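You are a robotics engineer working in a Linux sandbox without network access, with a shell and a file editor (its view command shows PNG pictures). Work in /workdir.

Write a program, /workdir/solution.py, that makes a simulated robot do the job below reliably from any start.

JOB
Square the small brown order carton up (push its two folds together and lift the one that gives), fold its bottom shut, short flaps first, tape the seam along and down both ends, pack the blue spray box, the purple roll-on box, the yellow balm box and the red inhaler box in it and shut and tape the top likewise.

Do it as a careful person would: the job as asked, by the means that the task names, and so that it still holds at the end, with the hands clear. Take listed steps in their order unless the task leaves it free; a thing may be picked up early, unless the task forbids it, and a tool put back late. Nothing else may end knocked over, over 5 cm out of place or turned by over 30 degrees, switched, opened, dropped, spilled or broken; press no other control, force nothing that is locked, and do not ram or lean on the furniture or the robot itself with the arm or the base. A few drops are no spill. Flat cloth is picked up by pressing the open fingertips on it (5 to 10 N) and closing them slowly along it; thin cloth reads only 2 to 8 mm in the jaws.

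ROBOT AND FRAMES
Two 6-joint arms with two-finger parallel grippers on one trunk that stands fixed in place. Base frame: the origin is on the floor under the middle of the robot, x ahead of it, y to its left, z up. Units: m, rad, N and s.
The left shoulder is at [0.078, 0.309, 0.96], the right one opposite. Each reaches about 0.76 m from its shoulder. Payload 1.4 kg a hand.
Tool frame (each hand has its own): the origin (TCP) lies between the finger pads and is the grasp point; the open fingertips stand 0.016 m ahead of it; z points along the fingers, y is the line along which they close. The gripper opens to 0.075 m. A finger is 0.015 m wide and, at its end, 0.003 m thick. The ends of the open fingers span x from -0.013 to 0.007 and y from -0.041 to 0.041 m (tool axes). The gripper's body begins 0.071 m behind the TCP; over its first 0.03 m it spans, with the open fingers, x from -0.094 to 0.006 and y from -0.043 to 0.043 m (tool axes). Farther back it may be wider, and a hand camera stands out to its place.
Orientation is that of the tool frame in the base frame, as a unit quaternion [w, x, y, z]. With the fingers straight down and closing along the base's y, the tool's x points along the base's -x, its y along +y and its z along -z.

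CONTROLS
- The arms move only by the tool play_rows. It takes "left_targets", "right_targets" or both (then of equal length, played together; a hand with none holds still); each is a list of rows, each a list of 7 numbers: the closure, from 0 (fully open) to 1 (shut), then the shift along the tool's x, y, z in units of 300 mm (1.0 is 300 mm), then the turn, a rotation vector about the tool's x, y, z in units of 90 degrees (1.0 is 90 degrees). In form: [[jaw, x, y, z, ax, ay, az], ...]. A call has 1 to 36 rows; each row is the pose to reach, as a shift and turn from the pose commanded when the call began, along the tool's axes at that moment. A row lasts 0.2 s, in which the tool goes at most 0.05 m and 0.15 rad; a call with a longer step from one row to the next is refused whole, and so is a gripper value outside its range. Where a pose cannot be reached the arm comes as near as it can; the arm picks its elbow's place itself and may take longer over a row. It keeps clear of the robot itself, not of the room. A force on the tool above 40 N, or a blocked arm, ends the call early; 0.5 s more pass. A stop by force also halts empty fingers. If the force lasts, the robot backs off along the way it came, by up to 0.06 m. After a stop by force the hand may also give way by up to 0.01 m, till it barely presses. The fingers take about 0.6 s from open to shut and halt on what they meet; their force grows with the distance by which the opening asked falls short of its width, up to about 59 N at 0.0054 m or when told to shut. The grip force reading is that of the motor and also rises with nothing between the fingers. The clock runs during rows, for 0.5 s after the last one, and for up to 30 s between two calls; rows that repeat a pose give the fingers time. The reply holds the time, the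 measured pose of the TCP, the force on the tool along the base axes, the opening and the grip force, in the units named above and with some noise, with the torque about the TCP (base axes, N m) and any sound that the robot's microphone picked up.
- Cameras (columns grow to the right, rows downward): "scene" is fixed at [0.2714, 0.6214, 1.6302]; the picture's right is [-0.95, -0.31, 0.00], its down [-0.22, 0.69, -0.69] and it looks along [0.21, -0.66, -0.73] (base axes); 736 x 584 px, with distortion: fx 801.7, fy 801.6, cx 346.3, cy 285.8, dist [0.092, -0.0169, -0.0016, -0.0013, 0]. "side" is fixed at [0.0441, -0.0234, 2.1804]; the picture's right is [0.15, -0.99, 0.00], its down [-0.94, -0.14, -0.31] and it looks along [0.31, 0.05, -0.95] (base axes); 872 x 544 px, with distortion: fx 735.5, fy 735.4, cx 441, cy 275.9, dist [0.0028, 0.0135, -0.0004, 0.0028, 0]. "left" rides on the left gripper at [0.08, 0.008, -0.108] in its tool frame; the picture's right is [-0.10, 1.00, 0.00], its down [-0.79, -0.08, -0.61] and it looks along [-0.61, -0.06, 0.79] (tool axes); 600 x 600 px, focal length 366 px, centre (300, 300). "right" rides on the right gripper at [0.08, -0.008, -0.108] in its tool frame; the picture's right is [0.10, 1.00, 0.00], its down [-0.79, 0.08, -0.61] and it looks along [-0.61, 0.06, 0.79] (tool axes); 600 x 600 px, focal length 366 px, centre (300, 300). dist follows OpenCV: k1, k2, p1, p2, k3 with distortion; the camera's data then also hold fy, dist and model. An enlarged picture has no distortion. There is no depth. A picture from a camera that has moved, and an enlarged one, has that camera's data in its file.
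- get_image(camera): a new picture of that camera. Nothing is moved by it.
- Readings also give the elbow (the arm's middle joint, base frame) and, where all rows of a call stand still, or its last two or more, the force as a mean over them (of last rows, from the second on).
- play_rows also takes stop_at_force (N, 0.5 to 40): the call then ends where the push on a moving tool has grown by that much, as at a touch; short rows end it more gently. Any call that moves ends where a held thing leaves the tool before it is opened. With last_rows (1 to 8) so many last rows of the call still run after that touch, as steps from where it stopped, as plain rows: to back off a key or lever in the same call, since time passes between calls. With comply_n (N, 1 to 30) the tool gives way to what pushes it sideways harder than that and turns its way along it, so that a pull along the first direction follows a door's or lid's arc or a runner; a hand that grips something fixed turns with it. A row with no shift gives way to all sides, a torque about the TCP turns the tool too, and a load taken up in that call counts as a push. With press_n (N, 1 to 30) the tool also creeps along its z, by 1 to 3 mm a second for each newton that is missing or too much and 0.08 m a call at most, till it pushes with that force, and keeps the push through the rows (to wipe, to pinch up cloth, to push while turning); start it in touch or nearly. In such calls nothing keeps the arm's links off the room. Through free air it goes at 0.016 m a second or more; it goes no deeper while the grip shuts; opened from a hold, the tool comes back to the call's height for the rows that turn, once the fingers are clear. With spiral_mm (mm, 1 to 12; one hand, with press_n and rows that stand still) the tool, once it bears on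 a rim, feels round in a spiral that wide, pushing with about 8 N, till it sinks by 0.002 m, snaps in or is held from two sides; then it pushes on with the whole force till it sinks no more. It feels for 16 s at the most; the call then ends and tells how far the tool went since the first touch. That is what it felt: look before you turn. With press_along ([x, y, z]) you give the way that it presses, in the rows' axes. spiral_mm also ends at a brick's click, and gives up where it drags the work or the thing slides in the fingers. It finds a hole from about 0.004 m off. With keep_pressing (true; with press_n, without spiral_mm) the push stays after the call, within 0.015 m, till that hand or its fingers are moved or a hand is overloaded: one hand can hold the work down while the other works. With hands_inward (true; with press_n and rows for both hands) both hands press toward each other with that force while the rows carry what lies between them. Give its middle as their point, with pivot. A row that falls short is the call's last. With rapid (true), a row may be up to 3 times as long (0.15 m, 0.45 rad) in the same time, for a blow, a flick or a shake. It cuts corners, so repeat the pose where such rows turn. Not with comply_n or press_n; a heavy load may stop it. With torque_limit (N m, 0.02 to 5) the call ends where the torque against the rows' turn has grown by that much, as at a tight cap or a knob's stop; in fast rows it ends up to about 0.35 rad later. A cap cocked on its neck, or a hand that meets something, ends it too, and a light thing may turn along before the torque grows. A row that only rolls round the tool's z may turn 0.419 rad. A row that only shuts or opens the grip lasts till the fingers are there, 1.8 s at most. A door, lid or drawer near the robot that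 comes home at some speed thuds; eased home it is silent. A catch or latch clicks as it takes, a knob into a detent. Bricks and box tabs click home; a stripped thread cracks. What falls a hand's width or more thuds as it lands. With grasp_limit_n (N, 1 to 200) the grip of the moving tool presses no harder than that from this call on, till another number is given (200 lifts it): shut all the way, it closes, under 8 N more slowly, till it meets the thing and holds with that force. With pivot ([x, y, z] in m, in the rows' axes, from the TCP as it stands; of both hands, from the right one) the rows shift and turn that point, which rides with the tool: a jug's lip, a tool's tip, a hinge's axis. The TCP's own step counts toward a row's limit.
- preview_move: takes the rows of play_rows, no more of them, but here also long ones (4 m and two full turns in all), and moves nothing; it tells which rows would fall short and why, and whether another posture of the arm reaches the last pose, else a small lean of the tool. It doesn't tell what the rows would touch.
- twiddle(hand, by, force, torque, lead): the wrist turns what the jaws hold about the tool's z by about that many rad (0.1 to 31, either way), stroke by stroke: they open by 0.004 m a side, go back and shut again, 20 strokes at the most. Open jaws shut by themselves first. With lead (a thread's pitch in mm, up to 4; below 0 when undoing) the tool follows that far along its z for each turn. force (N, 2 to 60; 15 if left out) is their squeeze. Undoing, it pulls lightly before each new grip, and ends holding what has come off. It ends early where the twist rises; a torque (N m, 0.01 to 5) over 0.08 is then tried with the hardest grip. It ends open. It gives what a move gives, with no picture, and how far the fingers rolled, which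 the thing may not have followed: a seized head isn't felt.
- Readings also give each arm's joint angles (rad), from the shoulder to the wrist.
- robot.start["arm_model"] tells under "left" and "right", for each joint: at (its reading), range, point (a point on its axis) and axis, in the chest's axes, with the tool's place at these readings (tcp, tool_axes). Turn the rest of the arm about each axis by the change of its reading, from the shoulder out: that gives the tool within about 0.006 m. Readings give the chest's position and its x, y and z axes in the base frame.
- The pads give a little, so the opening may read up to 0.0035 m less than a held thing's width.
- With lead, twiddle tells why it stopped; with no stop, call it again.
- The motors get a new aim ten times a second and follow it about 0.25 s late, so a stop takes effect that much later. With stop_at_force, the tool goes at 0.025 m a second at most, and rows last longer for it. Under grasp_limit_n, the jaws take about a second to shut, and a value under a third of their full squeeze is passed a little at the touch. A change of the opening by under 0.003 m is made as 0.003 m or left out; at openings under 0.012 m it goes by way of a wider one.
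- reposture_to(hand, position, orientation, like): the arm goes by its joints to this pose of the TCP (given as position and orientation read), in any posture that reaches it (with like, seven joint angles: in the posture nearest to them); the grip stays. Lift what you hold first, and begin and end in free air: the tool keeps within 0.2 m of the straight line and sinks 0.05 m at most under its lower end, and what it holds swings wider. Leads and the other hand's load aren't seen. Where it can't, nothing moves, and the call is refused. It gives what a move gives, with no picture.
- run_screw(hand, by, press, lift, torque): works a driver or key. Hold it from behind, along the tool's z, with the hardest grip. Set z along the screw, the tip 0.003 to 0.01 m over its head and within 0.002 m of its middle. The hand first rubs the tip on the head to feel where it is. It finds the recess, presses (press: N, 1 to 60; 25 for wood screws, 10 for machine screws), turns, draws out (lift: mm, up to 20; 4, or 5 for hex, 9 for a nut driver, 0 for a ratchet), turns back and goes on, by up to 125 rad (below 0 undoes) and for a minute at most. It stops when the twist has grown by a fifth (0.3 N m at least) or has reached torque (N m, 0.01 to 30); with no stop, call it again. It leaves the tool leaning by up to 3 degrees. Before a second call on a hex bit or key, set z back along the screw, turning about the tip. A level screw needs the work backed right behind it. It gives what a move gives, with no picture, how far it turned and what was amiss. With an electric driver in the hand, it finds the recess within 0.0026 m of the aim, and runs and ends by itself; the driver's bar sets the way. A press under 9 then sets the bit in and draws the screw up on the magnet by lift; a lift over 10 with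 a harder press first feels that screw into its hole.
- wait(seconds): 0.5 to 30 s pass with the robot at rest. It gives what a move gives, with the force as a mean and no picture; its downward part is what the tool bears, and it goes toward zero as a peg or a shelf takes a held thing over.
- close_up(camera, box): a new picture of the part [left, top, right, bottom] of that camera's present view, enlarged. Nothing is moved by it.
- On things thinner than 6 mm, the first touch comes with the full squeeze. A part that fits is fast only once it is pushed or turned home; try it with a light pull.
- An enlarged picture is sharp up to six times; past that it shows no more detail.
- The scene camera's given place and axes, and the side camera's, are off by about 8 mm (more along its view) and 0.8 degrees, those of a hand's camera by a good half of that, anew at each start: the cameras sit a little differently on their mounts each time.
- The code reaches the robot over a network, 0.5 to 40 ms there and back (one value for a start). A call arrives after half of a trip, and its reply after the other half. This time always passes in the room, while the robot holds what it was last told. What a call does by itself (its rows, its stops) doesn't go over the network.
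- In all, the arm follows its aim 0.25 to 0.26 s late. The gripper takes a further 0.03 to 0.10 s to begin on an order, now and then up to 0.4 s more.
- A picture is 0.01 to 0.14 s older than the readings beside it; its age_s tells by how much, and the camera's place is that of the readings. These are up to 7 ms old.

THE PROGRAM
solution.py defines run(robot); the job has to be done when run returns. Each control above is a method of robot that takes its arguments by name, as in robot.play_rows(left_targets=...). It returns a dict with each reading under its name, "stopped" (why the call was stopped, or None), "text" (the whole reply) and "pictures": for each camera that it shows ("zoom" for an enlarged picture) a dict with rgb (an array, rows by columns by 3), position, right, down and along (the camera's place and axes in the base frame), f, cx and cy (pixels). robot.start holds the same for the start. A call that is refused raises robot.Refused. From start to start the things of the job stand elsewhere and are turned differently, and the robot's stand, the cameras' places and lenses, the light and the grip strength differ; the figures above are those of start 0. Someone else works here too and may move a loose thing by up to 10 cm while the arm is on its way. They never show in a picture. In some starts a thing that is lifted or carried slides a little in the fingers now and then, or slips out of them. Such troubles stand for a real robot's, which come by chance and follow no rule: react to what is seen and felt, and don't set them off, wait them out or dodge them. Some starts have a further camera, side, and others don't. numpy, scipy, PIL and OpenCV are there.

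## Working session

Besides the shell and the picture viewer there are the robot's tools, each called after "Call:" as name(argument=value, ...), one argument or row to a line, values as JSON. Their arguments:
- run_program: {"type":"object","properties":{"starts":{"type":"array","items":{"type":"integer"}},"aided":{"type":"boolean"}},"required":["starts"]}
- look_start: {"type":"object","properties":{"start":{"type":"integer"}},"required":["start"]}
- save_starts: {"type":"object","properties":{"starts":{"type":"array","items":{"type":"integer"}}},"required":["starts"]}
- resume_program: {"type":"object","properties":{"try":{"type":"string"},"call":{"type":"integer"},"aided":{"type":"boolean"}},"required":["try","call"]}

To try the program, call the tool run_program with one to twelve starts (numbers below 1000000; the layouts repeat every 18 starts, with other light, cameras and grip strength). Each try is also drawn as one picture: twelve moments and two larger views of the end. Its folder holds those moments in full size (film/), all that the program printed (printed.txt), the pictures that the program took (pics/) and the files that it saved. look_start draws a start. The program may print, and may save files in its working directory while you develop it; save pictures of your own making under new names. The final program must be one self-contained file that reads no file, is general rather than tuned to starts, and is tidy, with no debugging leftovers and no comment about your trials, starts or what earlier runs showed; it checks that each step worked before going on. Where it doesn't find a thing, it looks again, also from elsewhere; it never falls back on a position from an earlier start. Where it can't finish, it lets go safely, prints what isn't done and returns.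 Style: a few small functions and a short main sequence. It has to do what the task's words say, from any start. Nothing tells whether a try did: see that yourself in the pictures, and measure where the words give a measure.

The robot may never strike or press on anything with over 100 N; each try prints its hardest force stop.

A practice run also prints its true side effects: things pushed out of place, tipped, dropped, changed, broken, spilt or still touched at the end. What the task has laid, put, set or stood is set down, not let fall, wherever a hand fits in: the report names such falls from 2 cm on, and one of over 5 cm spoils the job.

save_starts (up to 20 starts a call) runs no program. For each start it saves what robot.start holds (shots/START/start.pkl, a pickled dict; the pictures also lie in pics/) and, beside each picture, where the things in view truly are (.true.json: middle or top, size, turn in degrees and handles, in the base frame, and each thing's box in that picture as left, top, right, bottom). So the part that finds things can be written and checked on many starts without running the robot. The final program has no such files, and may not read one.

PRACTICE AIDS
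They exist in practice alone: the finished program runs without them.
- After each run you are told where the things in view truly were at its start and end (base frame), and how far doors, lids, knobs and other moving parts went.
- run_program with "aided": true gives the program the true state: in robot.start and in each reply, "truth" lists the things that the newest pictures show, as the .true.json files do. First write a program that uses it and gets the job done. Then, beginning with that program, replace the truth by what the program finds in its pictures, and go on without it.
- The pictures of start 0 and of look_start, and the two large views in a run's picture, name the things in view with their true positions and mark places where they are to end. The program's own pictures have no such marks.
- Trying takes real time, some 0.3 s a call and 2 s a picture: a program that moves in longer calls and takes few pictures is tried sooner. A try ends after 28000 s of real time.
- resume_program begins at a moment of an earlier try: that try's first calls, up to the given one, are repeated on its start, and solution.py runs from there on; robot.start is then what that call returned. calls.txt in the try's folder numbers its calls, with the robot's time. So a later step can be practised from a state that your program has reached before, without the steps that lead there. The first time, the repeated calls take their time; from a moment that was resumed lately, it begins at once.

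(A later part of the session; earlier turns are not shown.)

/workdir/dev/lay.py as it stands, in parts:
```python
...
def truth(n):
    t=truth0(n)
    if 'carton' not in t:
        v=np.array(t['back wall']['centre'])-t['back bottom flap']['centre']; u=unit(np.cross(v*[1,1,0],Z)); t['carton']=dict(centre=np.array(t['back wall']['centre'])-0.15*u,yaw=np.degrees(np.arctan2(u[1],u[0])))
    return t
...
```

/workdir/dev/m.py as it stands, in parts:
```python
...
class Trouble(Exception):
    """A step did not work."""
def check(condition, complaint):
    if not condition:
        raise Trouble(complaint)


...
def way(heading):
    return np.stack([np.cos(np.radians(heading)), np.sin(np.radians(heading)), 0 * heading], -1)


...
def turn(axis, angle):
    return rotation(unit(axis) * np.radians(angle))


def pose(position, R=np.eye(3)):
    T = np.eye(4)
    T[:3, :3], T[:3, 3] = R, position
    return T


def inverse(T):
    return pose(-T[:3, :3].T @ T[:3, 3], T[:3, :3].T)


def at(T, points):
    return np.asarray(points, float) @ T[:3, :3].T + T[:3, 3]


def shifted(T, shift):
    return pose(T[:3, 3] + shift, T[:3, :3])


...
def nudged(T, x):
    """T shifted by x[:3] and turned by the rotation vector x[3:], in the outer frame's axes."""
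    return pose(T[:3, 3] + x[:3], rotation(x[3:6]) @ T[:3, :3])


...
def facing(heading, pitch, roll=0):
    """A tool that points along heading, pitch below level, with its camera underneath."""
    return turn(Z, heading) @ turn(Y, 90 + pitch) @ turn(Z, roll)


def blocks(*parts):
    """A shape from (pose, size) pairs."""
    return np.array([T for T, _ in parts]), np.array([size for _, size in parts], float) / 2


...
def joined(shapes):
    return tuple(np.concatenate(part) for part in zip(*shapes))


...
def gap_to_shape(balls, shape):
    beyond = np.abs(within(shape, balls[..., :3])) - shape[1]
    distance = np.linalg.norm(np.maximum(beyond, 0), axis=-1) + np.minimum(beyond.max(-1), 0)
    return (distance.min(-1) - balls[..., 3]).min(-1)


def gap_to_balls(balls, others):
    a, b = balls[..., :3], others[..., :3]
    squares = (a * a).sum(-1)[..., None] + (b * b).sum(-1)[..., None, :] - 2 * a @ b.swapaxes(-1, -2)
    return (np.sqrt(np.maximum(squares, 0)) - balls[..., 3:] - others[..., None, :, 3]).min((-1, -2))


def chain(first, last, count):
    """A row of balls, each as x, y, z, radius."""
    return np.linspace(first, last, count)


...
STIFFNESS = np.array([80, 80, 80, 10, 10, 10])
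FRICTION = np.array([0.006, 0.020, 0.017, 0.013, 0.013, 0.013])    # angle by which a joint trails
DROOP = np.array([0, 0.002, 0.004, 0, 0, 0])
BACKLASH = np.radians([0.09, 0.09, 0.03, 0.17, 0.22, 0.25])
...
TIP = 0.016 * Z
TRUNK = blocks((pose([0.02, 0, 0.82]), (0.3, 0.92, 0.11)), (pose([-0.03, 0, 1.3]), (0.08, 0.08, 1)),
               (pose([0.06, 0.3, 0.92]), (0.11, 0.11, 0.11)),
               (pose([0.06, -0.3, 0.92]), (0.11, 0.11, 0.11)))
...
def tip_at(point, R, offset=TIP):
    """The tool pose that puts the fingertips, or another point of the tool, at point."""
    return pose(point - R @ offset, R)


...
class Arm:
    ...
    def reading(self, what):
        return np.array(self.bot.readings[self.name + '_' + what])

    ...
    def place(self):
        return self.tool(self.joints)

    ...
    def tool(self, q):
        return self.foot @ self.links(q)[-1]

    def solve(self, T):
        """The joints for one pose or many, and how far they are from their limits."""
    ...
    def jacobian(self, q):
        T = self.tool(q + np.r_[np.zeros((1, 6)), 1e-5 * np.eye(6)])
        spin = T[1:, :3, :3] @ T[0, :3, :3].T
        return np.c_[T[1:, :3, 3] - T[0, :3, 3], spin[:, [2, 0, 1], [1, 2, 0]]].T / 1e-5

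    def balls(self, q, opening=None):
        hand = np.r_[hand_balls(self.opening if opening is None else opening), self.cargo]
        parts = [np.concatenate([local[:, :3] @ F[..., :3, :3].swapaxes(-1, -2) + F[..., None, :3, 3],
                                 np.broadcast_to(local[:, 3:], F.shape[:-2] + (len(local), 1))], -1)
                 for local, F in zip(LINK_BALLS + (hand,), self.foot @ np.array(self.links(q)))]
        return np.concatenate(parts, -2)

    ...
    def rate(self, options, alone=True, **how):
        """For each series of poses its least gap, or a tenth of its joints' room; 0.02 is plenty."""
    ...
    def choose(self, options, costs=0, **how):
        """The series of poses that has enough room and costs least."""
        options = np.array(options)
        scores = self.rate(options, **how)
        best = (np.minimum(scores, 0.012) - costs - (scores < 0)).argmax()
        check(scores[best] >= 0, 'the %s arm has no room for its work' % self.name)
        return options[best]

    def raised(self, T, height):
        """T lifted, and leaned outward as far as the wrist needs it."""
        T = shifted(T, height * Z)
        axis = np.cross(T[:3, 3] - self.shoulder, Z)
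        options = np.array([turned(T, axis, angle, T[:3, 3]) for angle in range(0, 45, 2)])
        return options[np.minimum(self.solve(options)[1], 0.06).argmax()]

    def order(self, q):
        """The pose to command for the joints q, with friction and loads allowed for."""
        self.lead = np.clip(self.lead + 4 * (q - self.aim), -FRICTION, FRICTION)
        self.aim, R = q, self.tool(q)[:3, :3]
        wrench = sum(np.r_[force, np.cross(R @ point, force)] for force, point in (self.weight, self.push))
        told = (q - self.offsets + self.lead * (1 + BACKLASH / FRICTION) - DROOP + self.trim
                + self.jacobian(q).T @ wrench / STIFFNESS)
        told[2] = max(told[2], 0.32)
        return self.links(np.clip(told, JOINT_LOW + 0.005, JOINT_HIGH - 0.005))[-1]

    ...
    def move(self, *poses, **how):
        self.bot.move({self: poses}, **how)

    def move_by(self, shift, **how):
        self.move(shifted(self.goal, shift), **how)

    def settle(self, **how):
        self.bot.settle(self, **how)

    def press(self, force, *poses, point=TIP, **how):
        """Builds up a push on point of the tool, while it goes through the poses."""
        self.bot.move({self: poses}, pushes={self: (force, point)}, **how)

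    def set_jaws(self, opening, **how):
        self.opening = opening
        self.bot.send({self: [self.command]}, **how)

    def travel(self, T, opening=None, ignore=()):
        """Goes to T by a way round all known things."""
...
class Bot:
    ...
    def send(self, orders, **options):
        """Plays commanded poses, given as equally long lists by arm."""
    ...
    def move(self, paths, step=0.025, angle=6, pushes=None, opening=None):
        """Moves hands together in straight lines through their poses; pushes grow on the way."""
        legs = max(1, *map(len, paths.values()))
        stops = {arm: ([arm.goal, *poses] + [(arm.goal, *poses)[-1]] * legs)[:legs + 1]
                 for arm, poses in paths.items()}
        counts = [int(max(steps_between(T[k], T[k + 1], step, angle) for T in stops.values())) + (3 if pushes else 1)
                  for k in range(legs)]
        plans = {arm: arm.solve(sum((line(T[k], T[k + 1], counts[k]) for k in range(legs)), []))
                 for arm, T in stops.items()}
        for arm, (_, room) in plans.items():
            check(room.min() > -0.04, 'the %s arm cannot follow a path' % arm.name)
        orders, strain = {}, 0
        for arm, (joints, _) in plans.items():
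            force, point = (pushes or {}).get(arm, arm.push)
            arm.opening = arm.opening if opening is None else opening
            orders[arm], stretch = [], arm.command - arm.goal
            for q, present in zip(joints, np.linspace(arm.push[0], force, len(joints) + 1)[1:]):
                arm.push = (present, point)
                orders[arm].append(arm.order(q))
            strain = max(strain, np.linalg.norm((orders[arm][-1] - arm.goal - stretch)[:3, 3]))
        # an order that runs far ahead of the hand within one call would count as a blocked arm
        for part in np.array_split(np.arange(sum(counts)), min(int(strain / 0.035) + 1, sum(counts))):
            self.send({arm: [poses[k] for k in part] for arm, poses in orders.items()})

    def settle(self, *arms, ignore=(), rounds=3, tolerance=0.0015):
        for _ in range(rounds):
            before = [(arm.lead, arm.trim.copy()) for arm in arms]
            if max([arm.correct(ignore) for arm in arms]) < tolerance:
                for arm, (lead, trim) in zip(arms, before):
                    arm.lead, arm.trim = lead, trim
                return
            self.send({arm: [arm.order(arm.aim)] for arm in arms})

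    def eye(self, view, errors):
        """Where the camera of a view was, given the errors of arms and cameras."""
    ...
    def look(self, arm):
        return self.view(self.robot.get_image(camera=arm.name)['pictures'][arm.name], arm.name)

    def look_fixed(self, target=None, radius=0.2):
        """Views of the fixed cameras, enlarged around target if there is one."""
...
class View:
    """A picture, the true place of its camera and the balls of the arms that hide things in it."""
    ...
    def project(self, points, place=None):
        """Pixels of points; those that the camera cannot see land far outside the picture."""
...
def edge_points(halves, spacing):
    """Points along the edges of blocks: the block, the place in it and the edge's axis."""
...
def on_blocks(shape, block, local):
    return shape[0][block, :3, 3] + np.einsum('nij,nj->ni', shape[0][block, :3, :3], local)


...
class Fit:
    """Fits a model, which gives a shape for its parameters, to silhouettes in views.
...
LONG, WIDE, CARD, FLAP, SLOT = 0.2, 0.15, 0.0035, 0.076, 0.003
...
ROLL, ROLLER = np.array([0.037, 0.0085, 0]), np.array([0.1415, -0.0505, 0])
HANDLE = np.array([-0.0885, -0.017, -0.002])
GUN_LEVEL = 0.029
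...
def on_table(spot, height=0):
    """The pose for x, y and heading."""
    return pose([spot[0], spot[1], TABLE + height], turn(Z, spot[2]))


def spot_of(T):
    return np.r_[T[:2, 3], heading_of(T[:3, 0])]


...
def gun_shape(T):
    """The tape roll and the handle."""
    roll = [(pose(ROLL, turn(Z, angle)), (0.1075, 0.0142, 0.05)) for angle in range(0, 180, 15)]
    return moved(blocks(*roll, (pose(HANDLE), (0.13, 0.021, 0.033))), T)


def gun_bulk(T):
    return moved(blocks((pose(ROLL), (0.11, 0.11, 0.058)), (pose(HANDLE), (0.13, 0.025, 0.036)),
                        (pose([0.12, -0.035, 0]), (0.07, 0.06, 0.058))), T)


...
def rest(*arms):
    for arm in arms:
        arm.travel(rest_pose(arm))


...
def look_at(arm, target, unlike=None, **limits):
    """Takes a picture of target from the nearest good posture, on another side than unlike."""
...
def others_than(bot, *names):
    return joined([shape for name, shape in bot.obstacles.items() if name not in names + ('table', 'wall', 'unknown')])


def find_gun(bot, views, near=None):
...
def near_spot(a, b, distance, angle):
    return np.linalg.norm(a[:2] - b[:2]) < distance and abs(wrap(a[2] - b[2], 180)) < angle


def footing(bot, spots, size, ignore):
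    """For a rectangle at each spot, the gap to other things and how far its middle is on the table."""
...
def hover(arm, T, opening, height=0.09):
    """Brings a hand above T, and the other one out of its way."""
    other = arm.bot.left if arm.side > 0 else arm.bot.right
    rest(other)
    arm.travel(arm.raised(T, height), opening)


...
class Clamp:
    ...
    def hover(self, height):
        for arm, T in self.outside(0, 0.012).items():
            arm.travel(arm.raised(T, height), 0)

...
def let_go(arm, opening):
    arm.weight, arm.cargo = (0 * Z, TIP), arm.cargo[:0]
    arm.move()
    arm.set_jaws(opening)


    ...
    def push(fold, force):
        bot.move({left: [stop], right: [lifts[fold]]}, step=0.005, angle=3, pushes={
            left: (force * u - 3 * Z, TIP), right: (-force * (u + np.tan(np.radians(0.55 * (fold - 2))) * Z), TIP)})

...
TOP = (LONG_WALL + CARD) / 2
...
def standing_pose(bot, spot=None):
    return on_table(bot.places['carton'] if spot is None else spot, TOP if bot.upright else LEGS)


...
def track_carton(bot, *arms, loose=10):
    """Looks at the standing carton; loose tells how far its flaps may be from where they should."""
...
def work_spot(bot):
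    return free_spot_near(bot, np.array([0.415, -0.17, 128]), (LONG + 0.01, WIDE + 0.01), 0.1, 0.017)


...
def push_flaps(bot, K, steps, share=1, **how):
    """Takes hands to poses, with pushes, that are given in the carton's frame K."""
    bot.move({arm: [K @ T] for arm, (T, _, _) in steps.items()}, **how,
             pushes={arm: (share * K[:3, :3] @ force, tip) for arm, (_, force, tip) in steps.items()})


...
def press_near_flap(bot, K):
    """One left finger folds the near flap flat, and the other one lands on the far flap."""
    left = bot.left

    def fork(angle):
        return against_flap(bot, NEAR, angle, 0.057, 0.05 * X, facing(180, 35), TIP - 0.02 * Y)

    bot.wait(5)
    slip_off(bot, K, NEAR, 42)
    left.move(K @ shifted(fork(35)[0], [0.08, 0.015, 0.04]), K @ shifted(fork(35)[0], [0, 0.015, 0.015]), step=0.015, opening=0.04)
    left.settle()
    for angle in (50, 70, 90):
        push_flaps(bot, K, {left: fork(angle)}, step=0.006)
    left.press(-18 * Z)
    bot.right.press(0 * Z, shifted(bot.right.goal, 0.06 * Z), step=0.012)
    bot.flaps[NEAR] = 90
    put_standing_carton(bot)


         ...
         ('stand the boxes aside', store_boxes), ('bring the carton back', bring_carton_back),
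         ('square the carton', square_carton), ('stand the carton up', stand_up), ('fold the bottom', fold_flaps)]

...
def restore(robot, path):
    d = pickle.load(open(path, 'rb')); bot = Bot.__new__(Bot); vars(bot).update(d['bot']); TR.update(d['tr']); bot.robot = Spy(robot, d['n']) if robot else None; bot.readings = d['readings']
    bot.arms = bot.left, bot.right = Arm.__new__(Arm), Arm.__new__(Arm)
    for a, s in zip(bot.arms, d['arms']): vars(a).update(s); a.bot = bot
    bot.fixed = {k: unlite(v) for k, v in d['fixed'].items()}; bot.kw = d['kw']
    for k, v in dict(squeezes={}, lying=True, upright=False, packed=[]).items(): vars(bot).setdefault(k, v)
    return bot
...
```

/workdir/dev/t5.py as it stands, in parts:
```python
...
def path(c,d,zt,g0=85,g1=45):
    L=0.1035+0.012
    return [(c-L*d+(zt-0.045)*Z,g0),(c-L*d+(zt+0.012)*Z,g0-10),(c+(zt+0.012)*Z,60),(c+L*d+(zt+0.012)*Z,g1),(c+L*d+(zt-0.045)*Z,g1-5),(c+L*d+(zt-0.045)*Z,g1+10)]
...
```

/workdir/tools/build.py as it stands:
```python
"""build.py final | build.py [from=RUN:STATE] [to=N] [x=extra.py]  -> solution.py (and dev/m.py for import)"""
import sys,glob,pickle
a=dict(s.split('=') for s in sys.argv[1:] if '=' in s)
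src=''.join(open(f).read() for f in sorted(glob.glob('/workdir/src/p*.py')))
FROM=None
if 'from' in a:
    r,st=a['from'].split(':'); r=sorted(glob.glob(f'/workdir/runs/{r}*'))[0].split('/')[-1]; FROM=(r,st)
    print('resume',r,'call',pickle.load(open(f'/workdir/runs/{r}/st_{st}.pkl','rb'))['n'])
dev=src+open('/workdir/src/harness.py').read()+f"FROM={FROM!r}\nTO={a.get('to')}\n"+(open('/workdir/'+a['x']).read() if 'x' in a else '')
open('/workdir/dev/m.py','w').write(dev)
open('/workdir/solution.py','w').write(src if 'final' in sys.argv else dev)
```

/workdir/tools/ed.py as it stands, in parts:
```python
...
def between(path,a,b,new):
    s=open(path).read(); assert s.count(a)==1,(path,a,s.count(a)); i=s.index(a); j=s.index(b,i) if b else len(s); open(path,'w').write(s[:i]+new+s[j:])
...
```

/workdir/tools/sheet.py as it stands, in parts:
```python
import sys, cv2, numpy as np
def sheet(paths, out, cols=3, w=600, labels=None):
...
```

View /workdir/v/a.png

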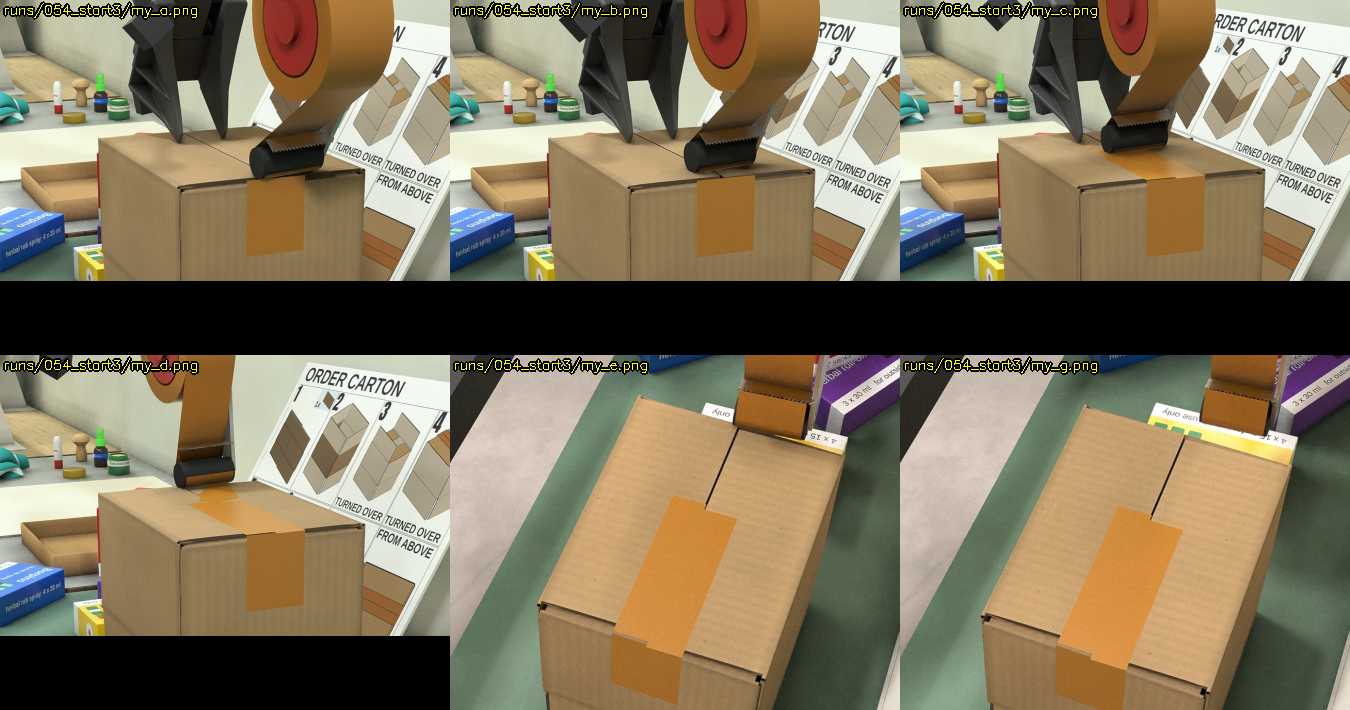

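```bash
cd /workdir; cat > src/p8_tape.py <<'E'

# ---------------------------------------------------------------------------- the tape gun

GUN_MIDDLE, GUN_PLAN = np.array([0.025, -0.005, 0]), (0.31, 0.125)
GUN_BALLS = np.concatenate([[np.r_[ROLL + 0.028 * way(angle), 0.03] for angle in range(0, 360, 60)],
                            chain([-0.14, -0.017, 0, 0.019], [-0.03, -0.017, 0, 0.019], 5),
                            chain([0.128, -0.037, -0.011, 0.018], [0.128, -0.037, 0.011, 0.018], 2)])
GUN_JAWS = 0.045


def gun_grip(heading, lean, along=-0.06):
    return pose([along, HANDLE[1], -0.006], facing(heading, 90 - lean))


WORK_GRIP = gun_grip(180, 0)
SHIFT_GRIPS = [gun_grip(0, lean, along) for along in (-0.06, -0.075, -0.09) for lean in (20, 30, 40, 50, 58)]


def best_gun_grip(bot, grips, *spots):
    """The first of the grips that serves well at all spots, if any does."""
    options = np.array([on_table(spot, GUN_LEVEL + lift) for spot in spots for lift in (0, 0.03)]) @ np.array(grips)[:, None]
    scores = bot.right.rate(options, ignore=('gun',), opening=GUN_JAWS, touch=gun_shape(on_table(spots[0], GUN_LEVEL)))
    return grips[np.minimum(scores, 0.003).argmax()] if scores.max() > 0 else None


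def track_gun(bot, *arms):
    spot = bot.places['gun']
    middle = on_table(spot, GUN_LEVEL)[:3, 3]
    try:
        find_gun(bot, [bot.look(arm) for arm in arms] + bot.look_fixed(middle, 0.25), spot)
    except Trouble:
        find_gun(bot, [look_at(bot.right, middle, distances=(0.3, 0.45), slopes=(40, 85))] + bot.look_fixed())


def holds_gun(bot):
    return len(bot.right.cargo) == len(GUN_BALLS) and abs(bot.right.reading('opening') - 0.024) < 0.008


def bear_gun(bot, grip):
    bot.grip, bot.right.cargo = grip, np.c_[at(inverse(grip), GUN_BALLS[:, :3]), GUN_BALLS[:, 3]]
    bot.right.weight = (4 * Z, at(inverse(grip), GUN_MIDDLE))


def pick_gun(bot, grip):
    """Grips and lifts the tape gun; false if it is not where it was."""
    right, start = bot.right, bot.places['gun']
    hover(right, on_table(start, GUN_LEVEL) @ grip, GUN_JAWS)
    track_gun(bot, right)
    if not near_spot(bot.places['gun'], start, 0.012, 5):
        return False
    T = on_table(bot.places['gun'], GUN_LEVEL) @ grip
    right.move(right.raised(T, 0.045))
    right.settle()
    right.move(T, step=0.008)
    right.settle(rounds=2)
    right.set_jaws(0, grasp_limit_n=200)
    del bot.obstacles['gun']
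    bear_gun(bot, grip)
    check(holds_gun(bot), 'the tape gun was not gripped')
    right.move(shifted(T, 0.01 * Z), right.raised(T, 0.04), step=0.005)
    return True


def lay_gun_down(bot, spot):
    right, T = bot.right, on_table(spot, GUN_LEVEL) @ bot.grip
    right.travel(right.raised(T, 0.04))
    right.move(shifted(T, 0.012 * Z), step=0.008)
    right.settle(rounds=1)
    right.move(T, step=0.003)
    let_go(right, GUN_JAWS)
    bot.places['gun'], bot.obstacles['gun'] = spot, gun_bulk(on_table(spot, GUN_LEVEL))
    right.move(right.raised(T, 0.045), right.raised(T, 0.09), step=0.015)
    track_gun(bot, right)


def parking_spots(bot):
    """Where the gun is out of the way and the wrist can turn far enough for the working grip."""
    spots = np.array([spot_of(pose(bot.right.shoulder + r * way(azimuth), turn(Z, azimuth + swing)) @ pose(-WORK_GRIP[:3, 3]))
                      for r in (0.35, 0.38, 0.41, 0.44) for azimuth in range(-105, -15, 4) for swing in (78, 90)])
    gap, inside = footing(bot, spots, GUN_PLAN, ('gun',))
    apart = np.linalg.norm((spots - work_spot(bot))[:, :2], axis=1)
    return spots[np.argsort(-np.minimum(gap, 0.04) - 5 * np.minimum(inside - 0.1, 0) - 0.1 * np.minimum(apart, 0.36))][:40]


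def shift_gun(bot, goals):
    """Carries the gun, low over the table, to the first goal that one grip will do for."""
    grips = ((goal, best_gun_grip(bot, SHIFT_GRIPS, bot.places['gun'], goal)) for goal in goals)
    goal, grip = next((found for found in grips if found[1] is not None), (None, None))
    check(grip is not None, 'there is no way to move the tape gun')
    if pick_gun(bot, grip):
        bot.places.setdefault('home', bot.places['gun'])
        lay_gun_down(bot, goal)


def take_gun(bot):
    for _ in range(5):
        if best_gun_grip(bot, [WORK_GRIP], bot.places['gun']) is None:
            shift_gun(bot, (spot for spot in parking_spots(bot) if best_gun_grip(bot, [WORK_GRIP], spot) is not None))
        elif pick_gun(bot, WORK_GRIP):
            bot.places.setdefault('home', bot.places['gun'])
            return
    raise Trouble('the tape gun could not be taken')


def return_gun(bot):
    for _ in range(4):
        if near_spot(bot.places['gun'], bot.places['home'], 0.02, 10):
            return
        shift_gun(bot, [bot.places['home'] + [0, 0, swing] for swing in (0, -5, 5)])
    raise Trouble('the tape gun is not back in its place')


# ---------------------------------------------------------------------------- taping

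END, CREST = LONG / 2 + CARD + 0.012, TOP + CARD / 2 + 0.012    # where the roller's middle runs
TAPE_END = TOP - 0.047


def gun_pose(x, z, tilt):
    """The gun in the carton's frame, with its roller at x and z and its handle tilt above level."""
    R = np.column_stack([-X, Z, Y]) @ turn(Z, -tilt)
    return pose([x, 0, z] - R @ ROLLER, R)


def gauge_gun(bot):
    """Looks how the gun sits in the fingers."""
    right = bot.right
    G = right.place @ inverse(bot.grip)
    handle = pose(WORK_GRIP[:3, 3])

    def placed(x):
        return G @ handle @ nudged(np.eye(4), x) @ inverse(handle)

    views = [bot.look(arm) for arm in bot.arms] + bot.look_fixed(G[:3, 3], 0.22)
    fit = Fit(bot, lambda x: gun_shape(placed(x)), np.zeros(6), [0.008, 0.003, 0.005, 0.03, 0.1, 0.03], views, ('orange', 'red'), 0.015,
              others_than(bot))
    check(holds_gun(bot) and fit.support > 40, 'the tape gun is not seen in the hand')
    bear_gun(bot, inverse(placed(fit.x)) @ right.place)
    return fit


def roll(bot, K, x, z, tilt, force, counter=None, **how):
    """Takes the roller to x and z, where it pushes with force; the left hand may push with counter."""
    pushes = {bot.right: (K[:3, :3] @ force, at(inverse(bot.grip), ROLLER))}
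    if counter is not None:
        pushes[bot.left] = (K[:3, :3] @ counter, TIP)
    bot.move({arm: [K @ gun_pose(x, z, tilt) @ bot.grip] * (arm is bot.right) for arm in pushes}, pushes=pushes,
             **{'step': 0.005, 'angle': 2, **how})


def hold_far_flap(bot, K):
    """The left fingertips steady the carton beside the tape's way."""
    left = bot.left
    choices = list(itertools.product((0.01, -0.02, -0.05), (135, 120, 105, 90), (45, 35, 25)))
    holds = [K @ tip_at([x, -0.052, TOP + CARD / 2], facing(heading, pitch)) for x, heading, pitch in choices]
    way_on = [K @ gun_pose(*place) for place in ((0, CREST, 78), (0.085, CREST, 42), (END, TOP, 40), (END, TAPE_END, 38))]
    bot.obstacles['gun'] = joined([gun_bulk(G) for G in way_on])
    above, hold = left.choose([[shifted(T, 0.03 * Z), T] for T in holds], [0.03 * abs(x) - 1e-4 * pitch for x, _, pitch in choices],
                              ignore=('carton',), opening=0.016)
    del bot.obstacles['gun']
    left.travel(above, 0.016)
    left.move(shifted(hold, 0.008 * Z), step=0.008)
    left.settle(rounds=2)
    left.press(-12 * Z, hold, step=0.004)


def lay_tape(bot):
    """Runs the roller up one end, along the seam and down the other end, and pulls the tape off."""
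    left, right = bot.arms
    right.travel(standing_pose(bot) @ gun_pose(-END - 0.035, CREST + 0.02, 83) @ bot.grip)
    track_carton(bot, left, loose=3)
    K = standing_pose(bot)
    gauge_gun(bot)
    roll(bot, K, -END - 0.012, TAPE_END, 83, 0 * X, step=0.012)
    right.settle()
    roll(bot, K, -END, TAPE_END, 83, 6 * X, [-3.5, 0, -14])
    roll(bot, K, -END, TOP, 83, 6 * X + Z)
    roll(bot, K, -END + 0.004, CREST, 83, 3 * X, [-1, 0, -12])
    roll(bot, K, -0.09, CREST, 80, [2, 0, -6])
    roll(bot, K, -0.07, CREST, 80, [2, 0, -12])
    roll(bot, K, -0.005, CREST, 78, [2, 0, -12])
    left.press(0 * Z)
    left.move_by(K[:3, :3] @ [0.03, 0, 0.03], step=0.01)
    hold_far_flap(bot, K)
    right.settle(ignore=(Z, K[:3, 0]), rounds=1)
    for x, tilt in ((0.04, 62), (0.085, 42)):
        roll(bot, K, x, CREST, tilt, [2, 0, -12])
        right.settle(ignore=(Z, K[:3, 0]), rounds=1)
    roll(bot, K, 0.1, CREST, 40, [1, 0, -7])
    roll(bot, K, END - 0.003, TOP + 0.004, 40, [-1, 0, -3])
    roll(bot, K, END, TOP - 0.008, 39, [-6, 0, -2], [3, 0, -12])
    roll(bot, K, END, TAPE_END, 38, [-6, 0, -2])
    roll(bot, K, END, TAPE_END, 38, 0 * X, [0, 0, -12])
    roll(bot, K, END + 0.055, TAPE_END, 45, 0 * X)
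    left.press(0 * Z)
    bot.move({arm: [arm.raised(arm.goal, 0.06)] for arm in bot.arms}, step=0.012)


def tape_seam(bot):
    take_gun(bot)
    lay_tape(bot)
    lay_gun_down(bot, bot.places['gun'])
E
python3 - <<'E'
import sys; sys.path.insert(0,'tools'); from ed import *
between(p2,"        self.aim, R = q, self.tool(q)[:3, :3]\n","        told[2] = max(",'''        self.aim, R, J = q, self.tool(q)[:3, :3], self.jacobian(q)
        wrench = sum(np.r_[force, np.cross(R @ point, force)] for force, point in (self.weight, self.push))
        strain = self.trim + J.T @ wrench / STIFFNESS
        # an order that lies too far beyond the hand would count as a blocked arm
        strain /= max(1, np.abs(strain).max() / 0.21, np.linalg.norm(J[:3] @ strain) / 0.108)
        told = q - self.offsets + self.lead * (1 + BACKLASH / FRICTION) - DROOP + strain
''')
between(p2,"        orders, strain = {}, 0\n","    def settle(self, *arms",'''        orders = {arm: [] for arm in plans}
        for arm, (joints, _) in plans.items():
            force, point = (pushes or {}).get(arm, arm.push)
            arm.opening = arm.opening if opening is None else opening
            for q, present in zip(joints, np.linspace(arm.push[0], force, len(joints) + 1)[1:]):
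                arm.push = (present, point)
                orders[arm].append(arm.order(q))
        self.send(orders)

''')
sub(p5,'''    other = arm.bot.left if arm.side > 0 else arm.bot.right
    rest(other)
''','''    rest(*[other for other in arm.bot.arms if other is not arm and not other.busy])
''')
sub(p7,'''    for angle in (50, 70, 90):
        push_flaps(bot, K, {left: fork(angle)}, step=0.006)
    left.press(-18 * Z)
''','''    for angle, share in ((50, 1), (70, 1.4), (90, 2.3)):
        push_flaps(bot, K, {left: fork(angle)}, share, step=0.006)
    left.press(-11 * Z)
''')
sub(p9,"('fold the bottom', fold_flaps)]","('fold the bottom', fold_flaps),\n         ('tape the bottom', tape_seam)]")
E
python3 tools/build.py; cat tools/dryall.sh; time W=200 tools/dryall.sh 3 8 9 13
```

```text
#!/bin/bash
# dry-run layouts (default all), short report
cd /workdir; L=${@:-0 1 2 3 4 5 6 7 8 9 10 11 12 13 14 15 16 17}
for n in $L; do echo $n; done | xargs -P 2 -I{} sh -c 'OMP_NUM_THREADS=1 OPENBLAS_NUM_THREADS=1 timeout 550 python3 tools/dry.py {} > /tmp/dry{}.txt 2>&1'
for n in $L; do echo "$n: $(cat /tmp/dry$n.txt | grep -v '^== state' | tr -d "'\n" | cut -c1-${W:-260})"; done
3: FAILED at call 477 [tape_seam:2179, take_gun:2077, shift_gun:2068, check:26] Trouble(there is no way to move the tape gun)t=972 calls=348 {arms: (0.017, [push_flaps:1878]), trunkL: (0.023, [carry_by_f
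8: FAILED at call 493 [tape_seam:2179, take_gun:2077, shift_gun:2068, check:26] Trouble(there is no way to move the tape gun)t=996 calls=359 {arms: (0.017, [push_flaps:1878]), trunkL: (0.022, [carry_by_f
9: t=1051 calls=384 {arms: (0.017, [push_flaps:1878]), trunkL: (0.011, [hover:1302]), trunkR: (0.012, [lay_tape:2175]), roomL: (0.098, [rest:882]), roomR: (-0.003, [pick_gun:2033])}
13: FAILED at call 445 [tape_seam:2179, take_gun:2077, shift_gun:2071, lay_gun_down:2045, travel:385, route:421] Trouble(there is no free way for an arm)t=936 calls=327 {arms: (0.017, [push_flaps:1878]), 
real	0m31.250s
user	0m55.008s
sys	0m3.765s
```

```bash
cd /workdir/dev; cat > b2.py <<'E'
from m import *
for n in (3,8,9,13):
    bot=restore(None,'/tmp/mock/%d/st_8.pkl'%n); R=bot.right; g=bot.places['gun']
    print(n,'gun',g,'carton',bot.places['carton'])
    def sc(grips,s):
        o=np.array([on_table(s, GUN_LEVEL + lift) for lift in (0, 0.03)]) @ np.array(grips)[:, None]
        return (R.rate(o, ignore=('gun',), opening=GUN_JAWS, touch=gun_shape(on_table(s, GUN_LEVEL)))*1000).round(0)
    print('  home',sc(SHIFT_GRIPS+[WORK_GRIP],g))
    for s in parking_spots(bot)[:3]: print('  ',s,footing(bot,s[None],GUN_PLAN,('gun',)),sc(SHIFT_GRIPS+[WORK_GRIP],s))
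E
python3 b2.py
```

```text
3 gun [ 0.449 -0.521 10.   ] carton [  0.415  -0.17  128.   ]
  home [  7.   8.   9.  10.  -7.   7.   8.   9.  10.  -7.   7.   8.   9.  10.  -7. -18.]
   [ 0.38  -0.535 45.   ] (array([0.063]), array([0.122])) [  7.   8.   9.  10.  -1.   7.   8.   9.   8.  -6.   7.   8.   9.   3. -11.   6.]
   [ 0.326 -0.554 37.   ] (array([0.115]), array([0.101])) [  7.   8.   9.  10.  -4.   7.   8.   9.   5.  -9.   7.   8.   9.   0. -14.   6.]
   [ 0.391 -0.543 33.   ] (array([0.066]), array([0.115])) [ 7.  8.  9. 10. -7.  7.  8.  9. 10. -7.  7.  8.  9. 10. -3.  6.]
8 gun [  0.09   -0.545 -35.   ] carton [  0.41  -0.17 128.  ]
  home [-22. -28. -33. -35. -35. -30. -37. -41. -43. -38. -39. -45. -46. -43. -38. -24.]
   [ 0.176 -0.632 -3.   ] (array([-0.005]), array([0.136])) [ 7.  8.  9. 10. -7.  7.  8.  9. 10. -7.  7.  8.  9. 10. -7.  6.]
   [ 0.193 -0.611 13.   ] (array([-0.005]), array([0.163])) [  7.   8.   9.   7.  -8.   7.   8.   9.   2. -13.   7.   8.   9.  -3. -18.   6.]
   [ 0.171 -0.62   9.   ] (array([-0.005]), array([0.142])) [  7.   8.   9.   7.  -8.   7.   8.   9.   2. -13.   7.   8.   9.  -3. -18.   6.]
9 gun [ 0.449 -0.671 10.   ] carton [  0.395  -0.17  128.   ]
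  home [ 7.  8.  9. 10. -7.  7.  8.  9. 10. -7.  7.  8.  9. 10. -7.  4.]
   [ 0.363 -0.557 41.   ] (array([0.055]), array([0.138])) [  7.   8.   9.  10.  -1.   7.   8.   9.   8.  -6.   7.   8.   9.   3. -11.   6.]
   [ 0.333 -0.606 21.   ] (array([0.084]), array([0.108])) [ 7.  8.  9. 10. 10.  7.  8.  9. 10. 10.  7.  8.  9. 10. 10.  6.]
   [ 0.344 -0.578 37.   ] (array([0.07]), array([0.119])) [  7.   8.   9.  10.  -1.   7.   8.   9.   8.  -6.   7.   8.   9.   3. -11.   6.]
13 gun [ 0.549 -0.671 10.   ] carton [  0.425  -0.17  128.   ]
  home [-35. -11.   9.  10.  -7. -27.  -3.   9.  10.  -7. -19.   4.   9.  10.  -7. -34.]
   [ 0.434 -0.507 53.   ] (array([0.029]), array([0.109])) [ 7.  8.  9. 10. -7.  7.  8.  9. 10. -3.  7.  8.  9.  6. -8.  6.]
   [ 0.447 -0.48  57.   ] (array([0.022]), array([0.122])) [ 7.  8.  9. 10. -7.  7.  8.  9. 10. -3.  7.  8.  9.  6. -8.  6.]
   [ 0.43  -0.539 37.   ] (array([0.015]), array([0.105])) [ 7.  8.  9. 10. 10.  7.  8.  9. 10. 10.  7.  8.  9. 10. 10.  6.]
```

```bash
cd /workdir/dev; cat > b2.py <<'E'
from m import *
bot=restore(None,'/tmp/mock/8/st_8.pkl'); R=bot.right; g=bot.places['gun']
import lay; print(lay.truth(8).get('red tape gun') or [k for k in lay.truth(8)])
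G=on_table(g,GUN_LEVEL)
for h in (0,180):
  for along in (-0.05,-0.06,-0.09,-0.13):
    row=''
    for lean in (-30,-20,-10,0,10,20,30):
        T=G@gun_grip(h,lean,along); q,room=R.solve(T); b=R.balls(q,0.045)
        up=np.stack([b[0] + k * (b[1] - b[0]) for k in range(-2, 3)])
        row+='%4d:r%5.2f t%3.0f s%3.0f g%3.0f|'%(lean,room,gap_to_shape(b,TRUNK)*1000,(gap_to_balls(b[16:],up)-0.025)*1000,gap_to_shape(b[b[:,3]>0.009],gun_shape(G))*1000)
    print(h,along,row)
print(R.solve(G@gun_grip(0,20))[0],R.solve(G@gun_grip(180,0))[0])
E
python3 b2.py; cd ..; python3 tools/sheet.py v/a.png 2 700 shots/8/pics/000_scene.png $(ls shots/8/pics/*side.png 2>/dev/null || ls shots/8/pics/*right.png)
```

```text
{'name': 'red tape gun', 'centre': [0.09, -0.545, 0.769], 'size': [0.307, 0.125, 0.058], 'yaw': -35.0, 'tilt': 0, 'foot_top_z': [0.74, 0.798], 'handles': [[0.004, -0.505, 0.769]]}
0 -0.05  -30:r 0.75 t 43 s113 g-19| -20:r 0.87 t 33 s117 g-18| -10:r 0.75 t 17 s117 g-13|   0:r 0.64 t  3 s122 g -9|  10:r 0.54 t -7 s126 g -1|  20:r 0.46 t-16 s114 g  6|  30:r 0.40 t-22 s106 g 11|
0 -0.06  -30:r 0.77 t 37 s111 g-19| -20:r 0.84 t 27 s114 g-17| -10:r 0.72 t 12 s116 g-13|   0:r 0.61 t -2 s122 g -9|  10:r 0.52 t-13 s121 g -1|  20:r 0.44 t-22 s110 g  8|  30:r 0.39 t-28 s102 g 11|
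0 -0.09  -30:r 0.86 t 20 s108 g-18| -20:r 0.74 t 13 s110 g-16| -10:r 0.63 t -2 s114 g -8|   0:r 0.54 t-20 s120 g  5|  10:r 0.47 t-30 s108 g 12|  20:r 0.42 t-39 s100 g 11|  30:r 0.39 t-45 s 95 g 11|
0 -0.13  -30:r 0.72 t -3 s105 g-13| -20:r 0.62 t -3 s109 g  3| -10:r 0.54 t -8 s115 g 10|   0:r 0.47 t-20 s104 g 12|  10:r 0.42 t-36 s 96 g 12|  20:r 0.41 t-39 s 92 g 11|  30:r 0.35 t-41 s 90 g 11|
180 -0.05  -30:r 0.37 t-35 s107 g  3| -20:r 0.38 t-31 s101 g 10| -10:r 0.28 t-24 s100 g 10|   0:r 0.15 t-18 s102 g 12|  10:r 0.02 t-11 s108 g 12|  20:r-0.12 t -3 s109 g 11|  30:r-0.26 t  6 s110 g  5|
180 -0.06  -30:r 0.32 t-41 s107 g  7| -20:r 0.39 t-37 s100 g  9| -10:r 0.32 t-30 s 98 g 10|   0:r 0.19 t-24 s 99 g 12|  10:r 0.06 t-17 s105 g 12|  20:r-0.08 t -9 s106 g 11|  30:r-0.22 t -0 s107 g  5|
180 -0.09  -30:r 0.17 t-56 s108 g  9| -20:r 0.29 t-54 s100 g  9| -10:r 0.40 t-47 s 95 g 10|   0:r 0.34 t-41 s 94 g 12|  10:r 0.19 t-34 s 96 g 12|  20:r 0.04 t-26 s101 g 11|  30:r-0.12 t-17 s 99 g  5|
180 -0.13  -30:r-0.00 t-66 s113 g 10| -20:r 0.10 t-60 s105 g 11| -10:r 0.22 t-61 s 97 g 11|   0:r 0.36 t-64 s 92 g 12|  10:r 0.39 t-52 s 91 g 12|  20:r 0.23 t-41 s 93 g 11|  30:r 0.06 t-32 s 95 g  5|
[-1.763  0.196  2.609  0.19   1.253 -1.128] [-1.887  0.218  2.61   0.314  1.571  1.865]
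```

View /workdir/v/a.png

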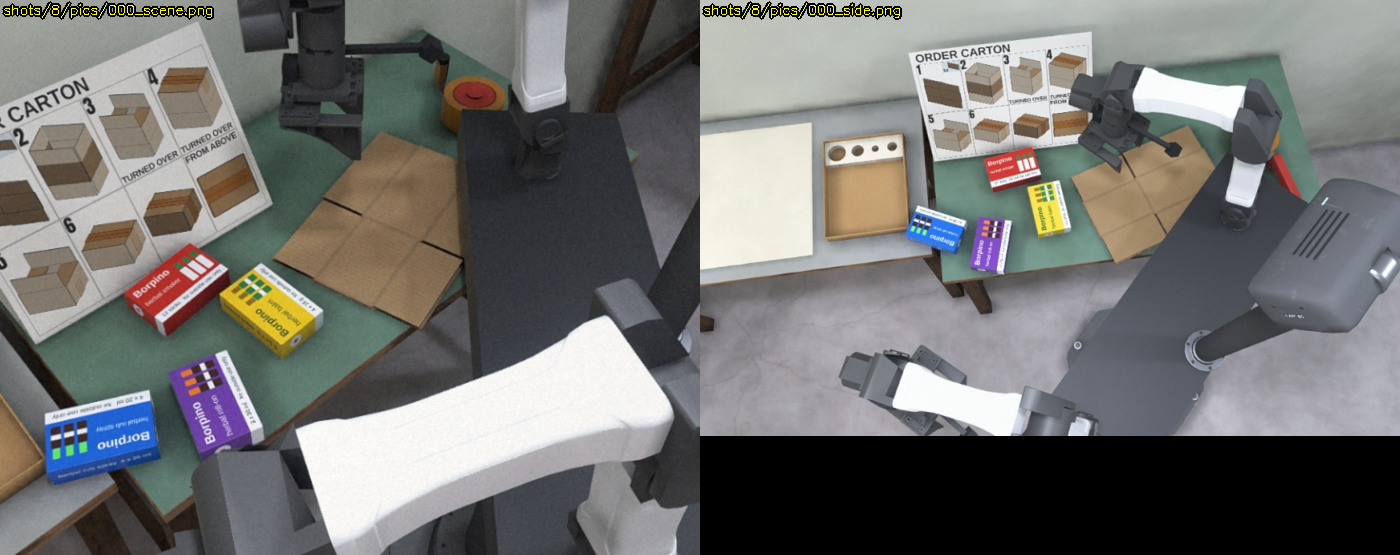

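```bash
cd /workdir/dev; cat > b3.py <<'E'
from m import *
ims=[]
for n,cam in ((8,'scene'),(8,'side'),(4,'side'),(9,'scene')):
    st=pickle.load(open('/workdir/shots/%d/start.pkl'%n,'rb')); v=View(st['pictures'][cam],cam); im=st['pictures'][cam]['rgb'][...,::-1].copy()
    im=(255*(im/255.)**0.6).astype(np.uint8)
    sh=(TRUNK[0][:1],TRUNK[1][:1]); b,l,a=edge_points(sh[1],0.01); P=on_blocks(sh,b,l)
    for p,w in zip(v.project(P),P):
        if np.abs(p).max()<3000: cv2.circle(im,(int(p[0]),int(p[1])),1,(0,0,255) if w[2]>0.87 else (255,0,0),-1)
    cv2.imwrite('/tmp/t%d.png'%len(ims),im); ims.append(1)
E
python3 b3.py; cd ..; python3 tools/sheet.py v/a.png 2 800 /tmp/t0.png /tmp/t1.png /tmp/t2.png /tmp/t3.png; sed -n 1,30p dev/col.py | cut -c1-200
```

```text
from kin import *
_x=np.load('/workdir/dev/col.npy'); LINK=np.array([3]*11+[2]*3+[1]*3+[0]*3); SPH=_x[:80].reshape(20,4); BODY=_x[80:]
def frames(h,q):
    s=SG[h]; R=rot(Z,s*q[0]); p=np.array([0.06,-0.3*s,0.96])+R@[0.02,0,0]
    R=R@rot(Y,q[1]); p=p+R@[0,0,0.264]
    R=R@rot(Y,q[2]-np.pi/2); F1=pose(p,R); p=p+R@[0.245,0,0.06]
    R=R@rot(Y,q[3]); F2=pose(p,R); p=p+R@[0.0741,0,0]
    R=R@rot(Z,-s*(q[4]-np.pi/2)); F3=pose(p,R); R=R@rot(X,s*q[5])@R0
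    return np.array([F1,F2,F3,pose(p+R@[0.044,0,0.1662],R)])
def balls(h,T):
    G=frames(h,ik(h,T)[0])[LINK]; return np.einsum('kij,kj->ki',G[:,:3,:3],SPH[:,:3])+G[:,:3,3]
def gap_body(h,T):
    P=balls(h,T); a,b,c,px,pr,br,bz=BODY
    db=np.linalg.norm(np.maximum(np.stack([P[:,0]-a,abs(P[:,1])-c,P[:,2]-b],-1),0),axis=-1)
    ds=np.linalg.norm(np.stack([P[:,0]-0.06,abs(P[:,1])-0.3,np.maximum(P[:,2]-bz,0)],-1),axis=-1)-br+(LINK==0)
    return float((np.minimum(np.minimum(db,ds),np.hypot(P[:,0]-px,P[:,1])-pr)-SPH[:,3]).min())
def gap_arms(L,R):
    P,Q=balls('left',L),balls('right',R); return float((np.linalg.norm(P[:,None]-Q,axis=-1)-SPH[:,3,None]-SPH[:,3]).min())
```

View /workdir/v/a.png

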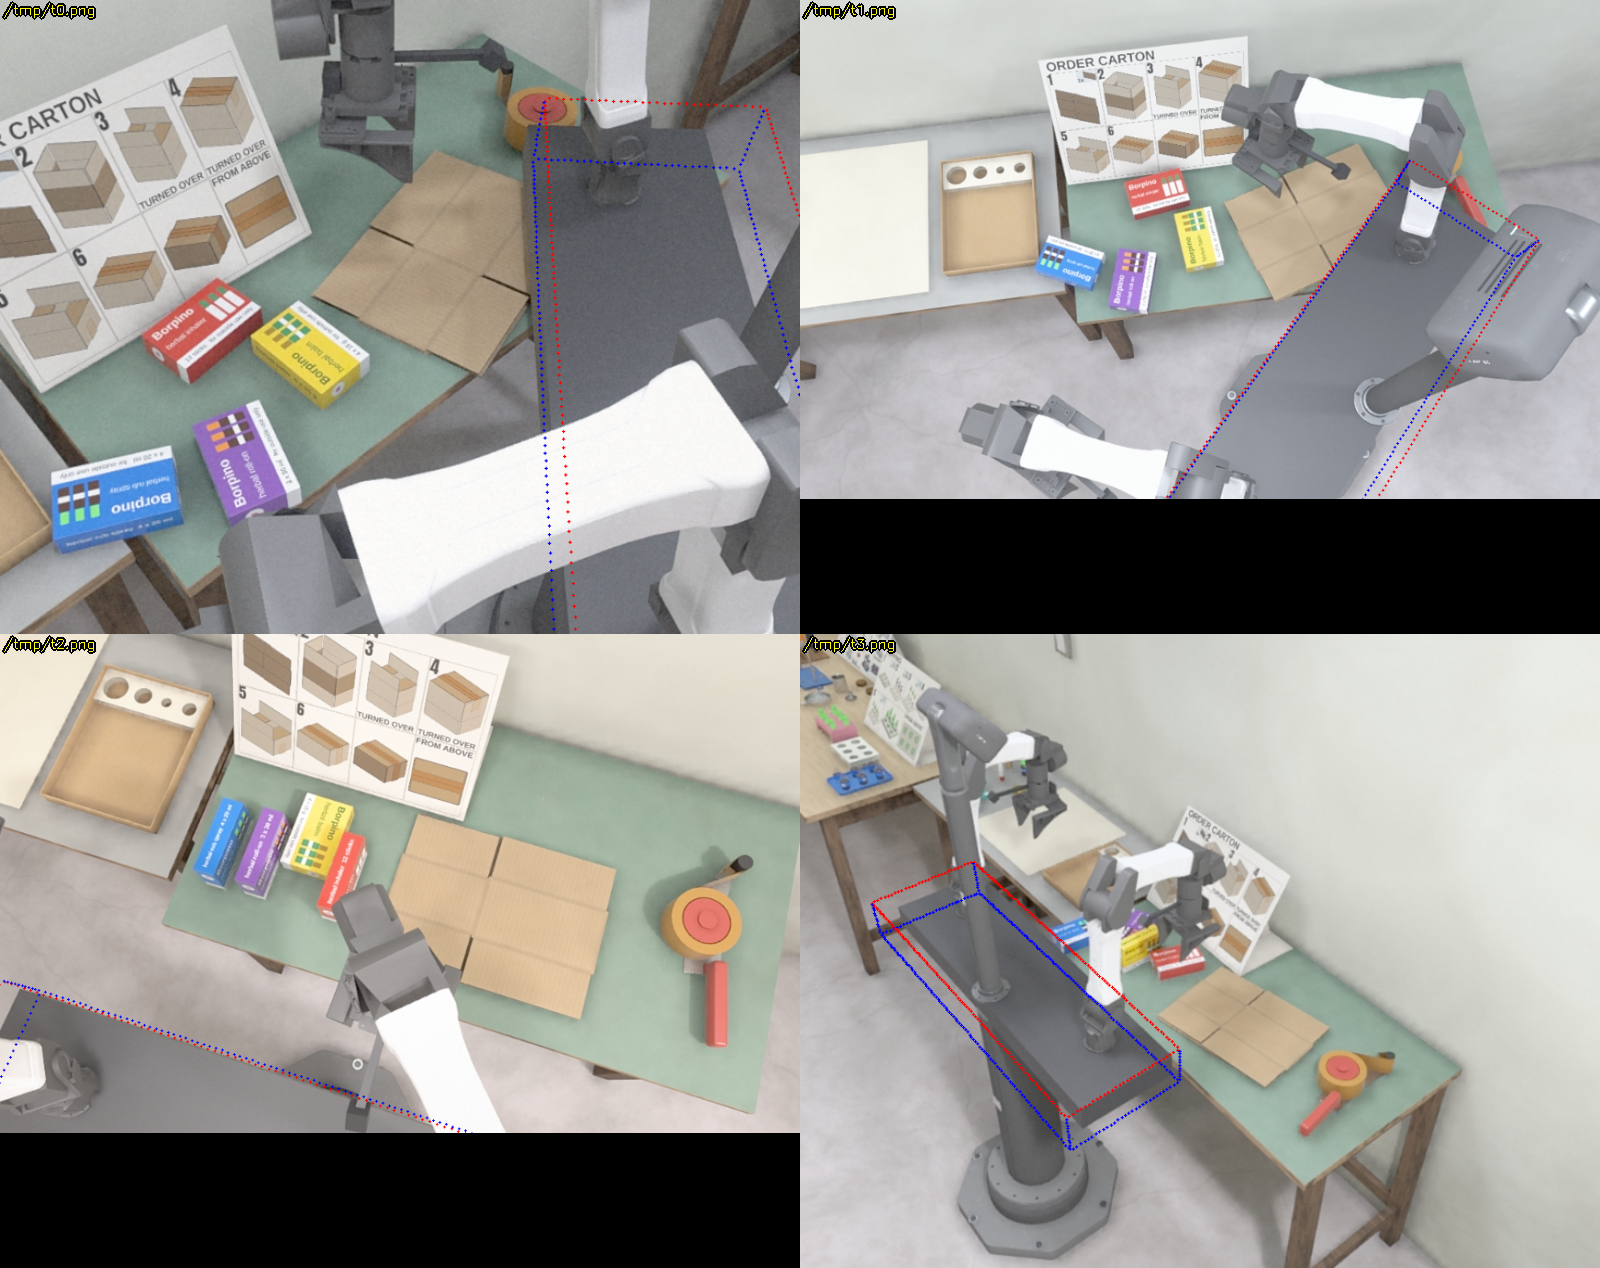

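```bash
cd /workdir/dev; python3 -c "
import numpy as np; print(np.load('col.npy')[80:])"; cat > b3.py <<'E'
from m import *
import sys
x0,x1,yy,z0,z1=map(float,sys.argv[1:6]); k=0
sh=blocks((pose([(x0+x1)/2,0,(z0+z1)/2]),(x1-x0,2*yy,z1-z0)))
for n in range(18):
  st=pickle.load(open('/workdir/shots/%d/start.pkl'%n,'rb'))
  for cam in ('scene','side'):
    if cam not in st['pictures']: continue
    v=View(st['pictures'][cam],cam); im=st['pictures'][cam]['rgb'][...,::-1].copy(); c=v.project(np.array([0.04,-0.44,0.83]))
    if not (40<c[0]<im.shape[1]-40 and 40<c[1]<im.shape[0]-40): continue
    im=(255*(im/255.)**0.55).astype(np.uint8); r=int(0.22*v.focus[0]/np.linalg.norm(v.place[:3,3]-[0.04,-0.44,0.83])); s=200/r
    im=cv2.warpAffine(im,np.array([[s,0,200-s*c[0]],[0,s,200-s*c[1]]]),(400,400))
    b,l,a=edge_points(sh[1],0.01); P=on_blocks(sh,b,l)
    for p,w in zip((v.project(P)-c)*s+200,P):
        if np.abs(p).max()<3000: cv2.circle(im,(int(p[0]),int(p[1])),1,(0,0,255) if w[2]>z1-1e-4 else (255,0,0),-1)
    cv2.imwrite('/tmp/u%02d.png'%k,im); k+=1
E
rm -f /tmp/u*.png; python3 b3.py -0.09 0.17 0.45 0.80 0.845; cd ..; python3 tools/sheet.py v/a.png 4 400 $(ls /tmp/u*.png | head -12)
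```

```text
[ 0.16767865  0.86208764  0.50414983 -0.03199527  0.02166956  0.05974369
  0.96914194]
```

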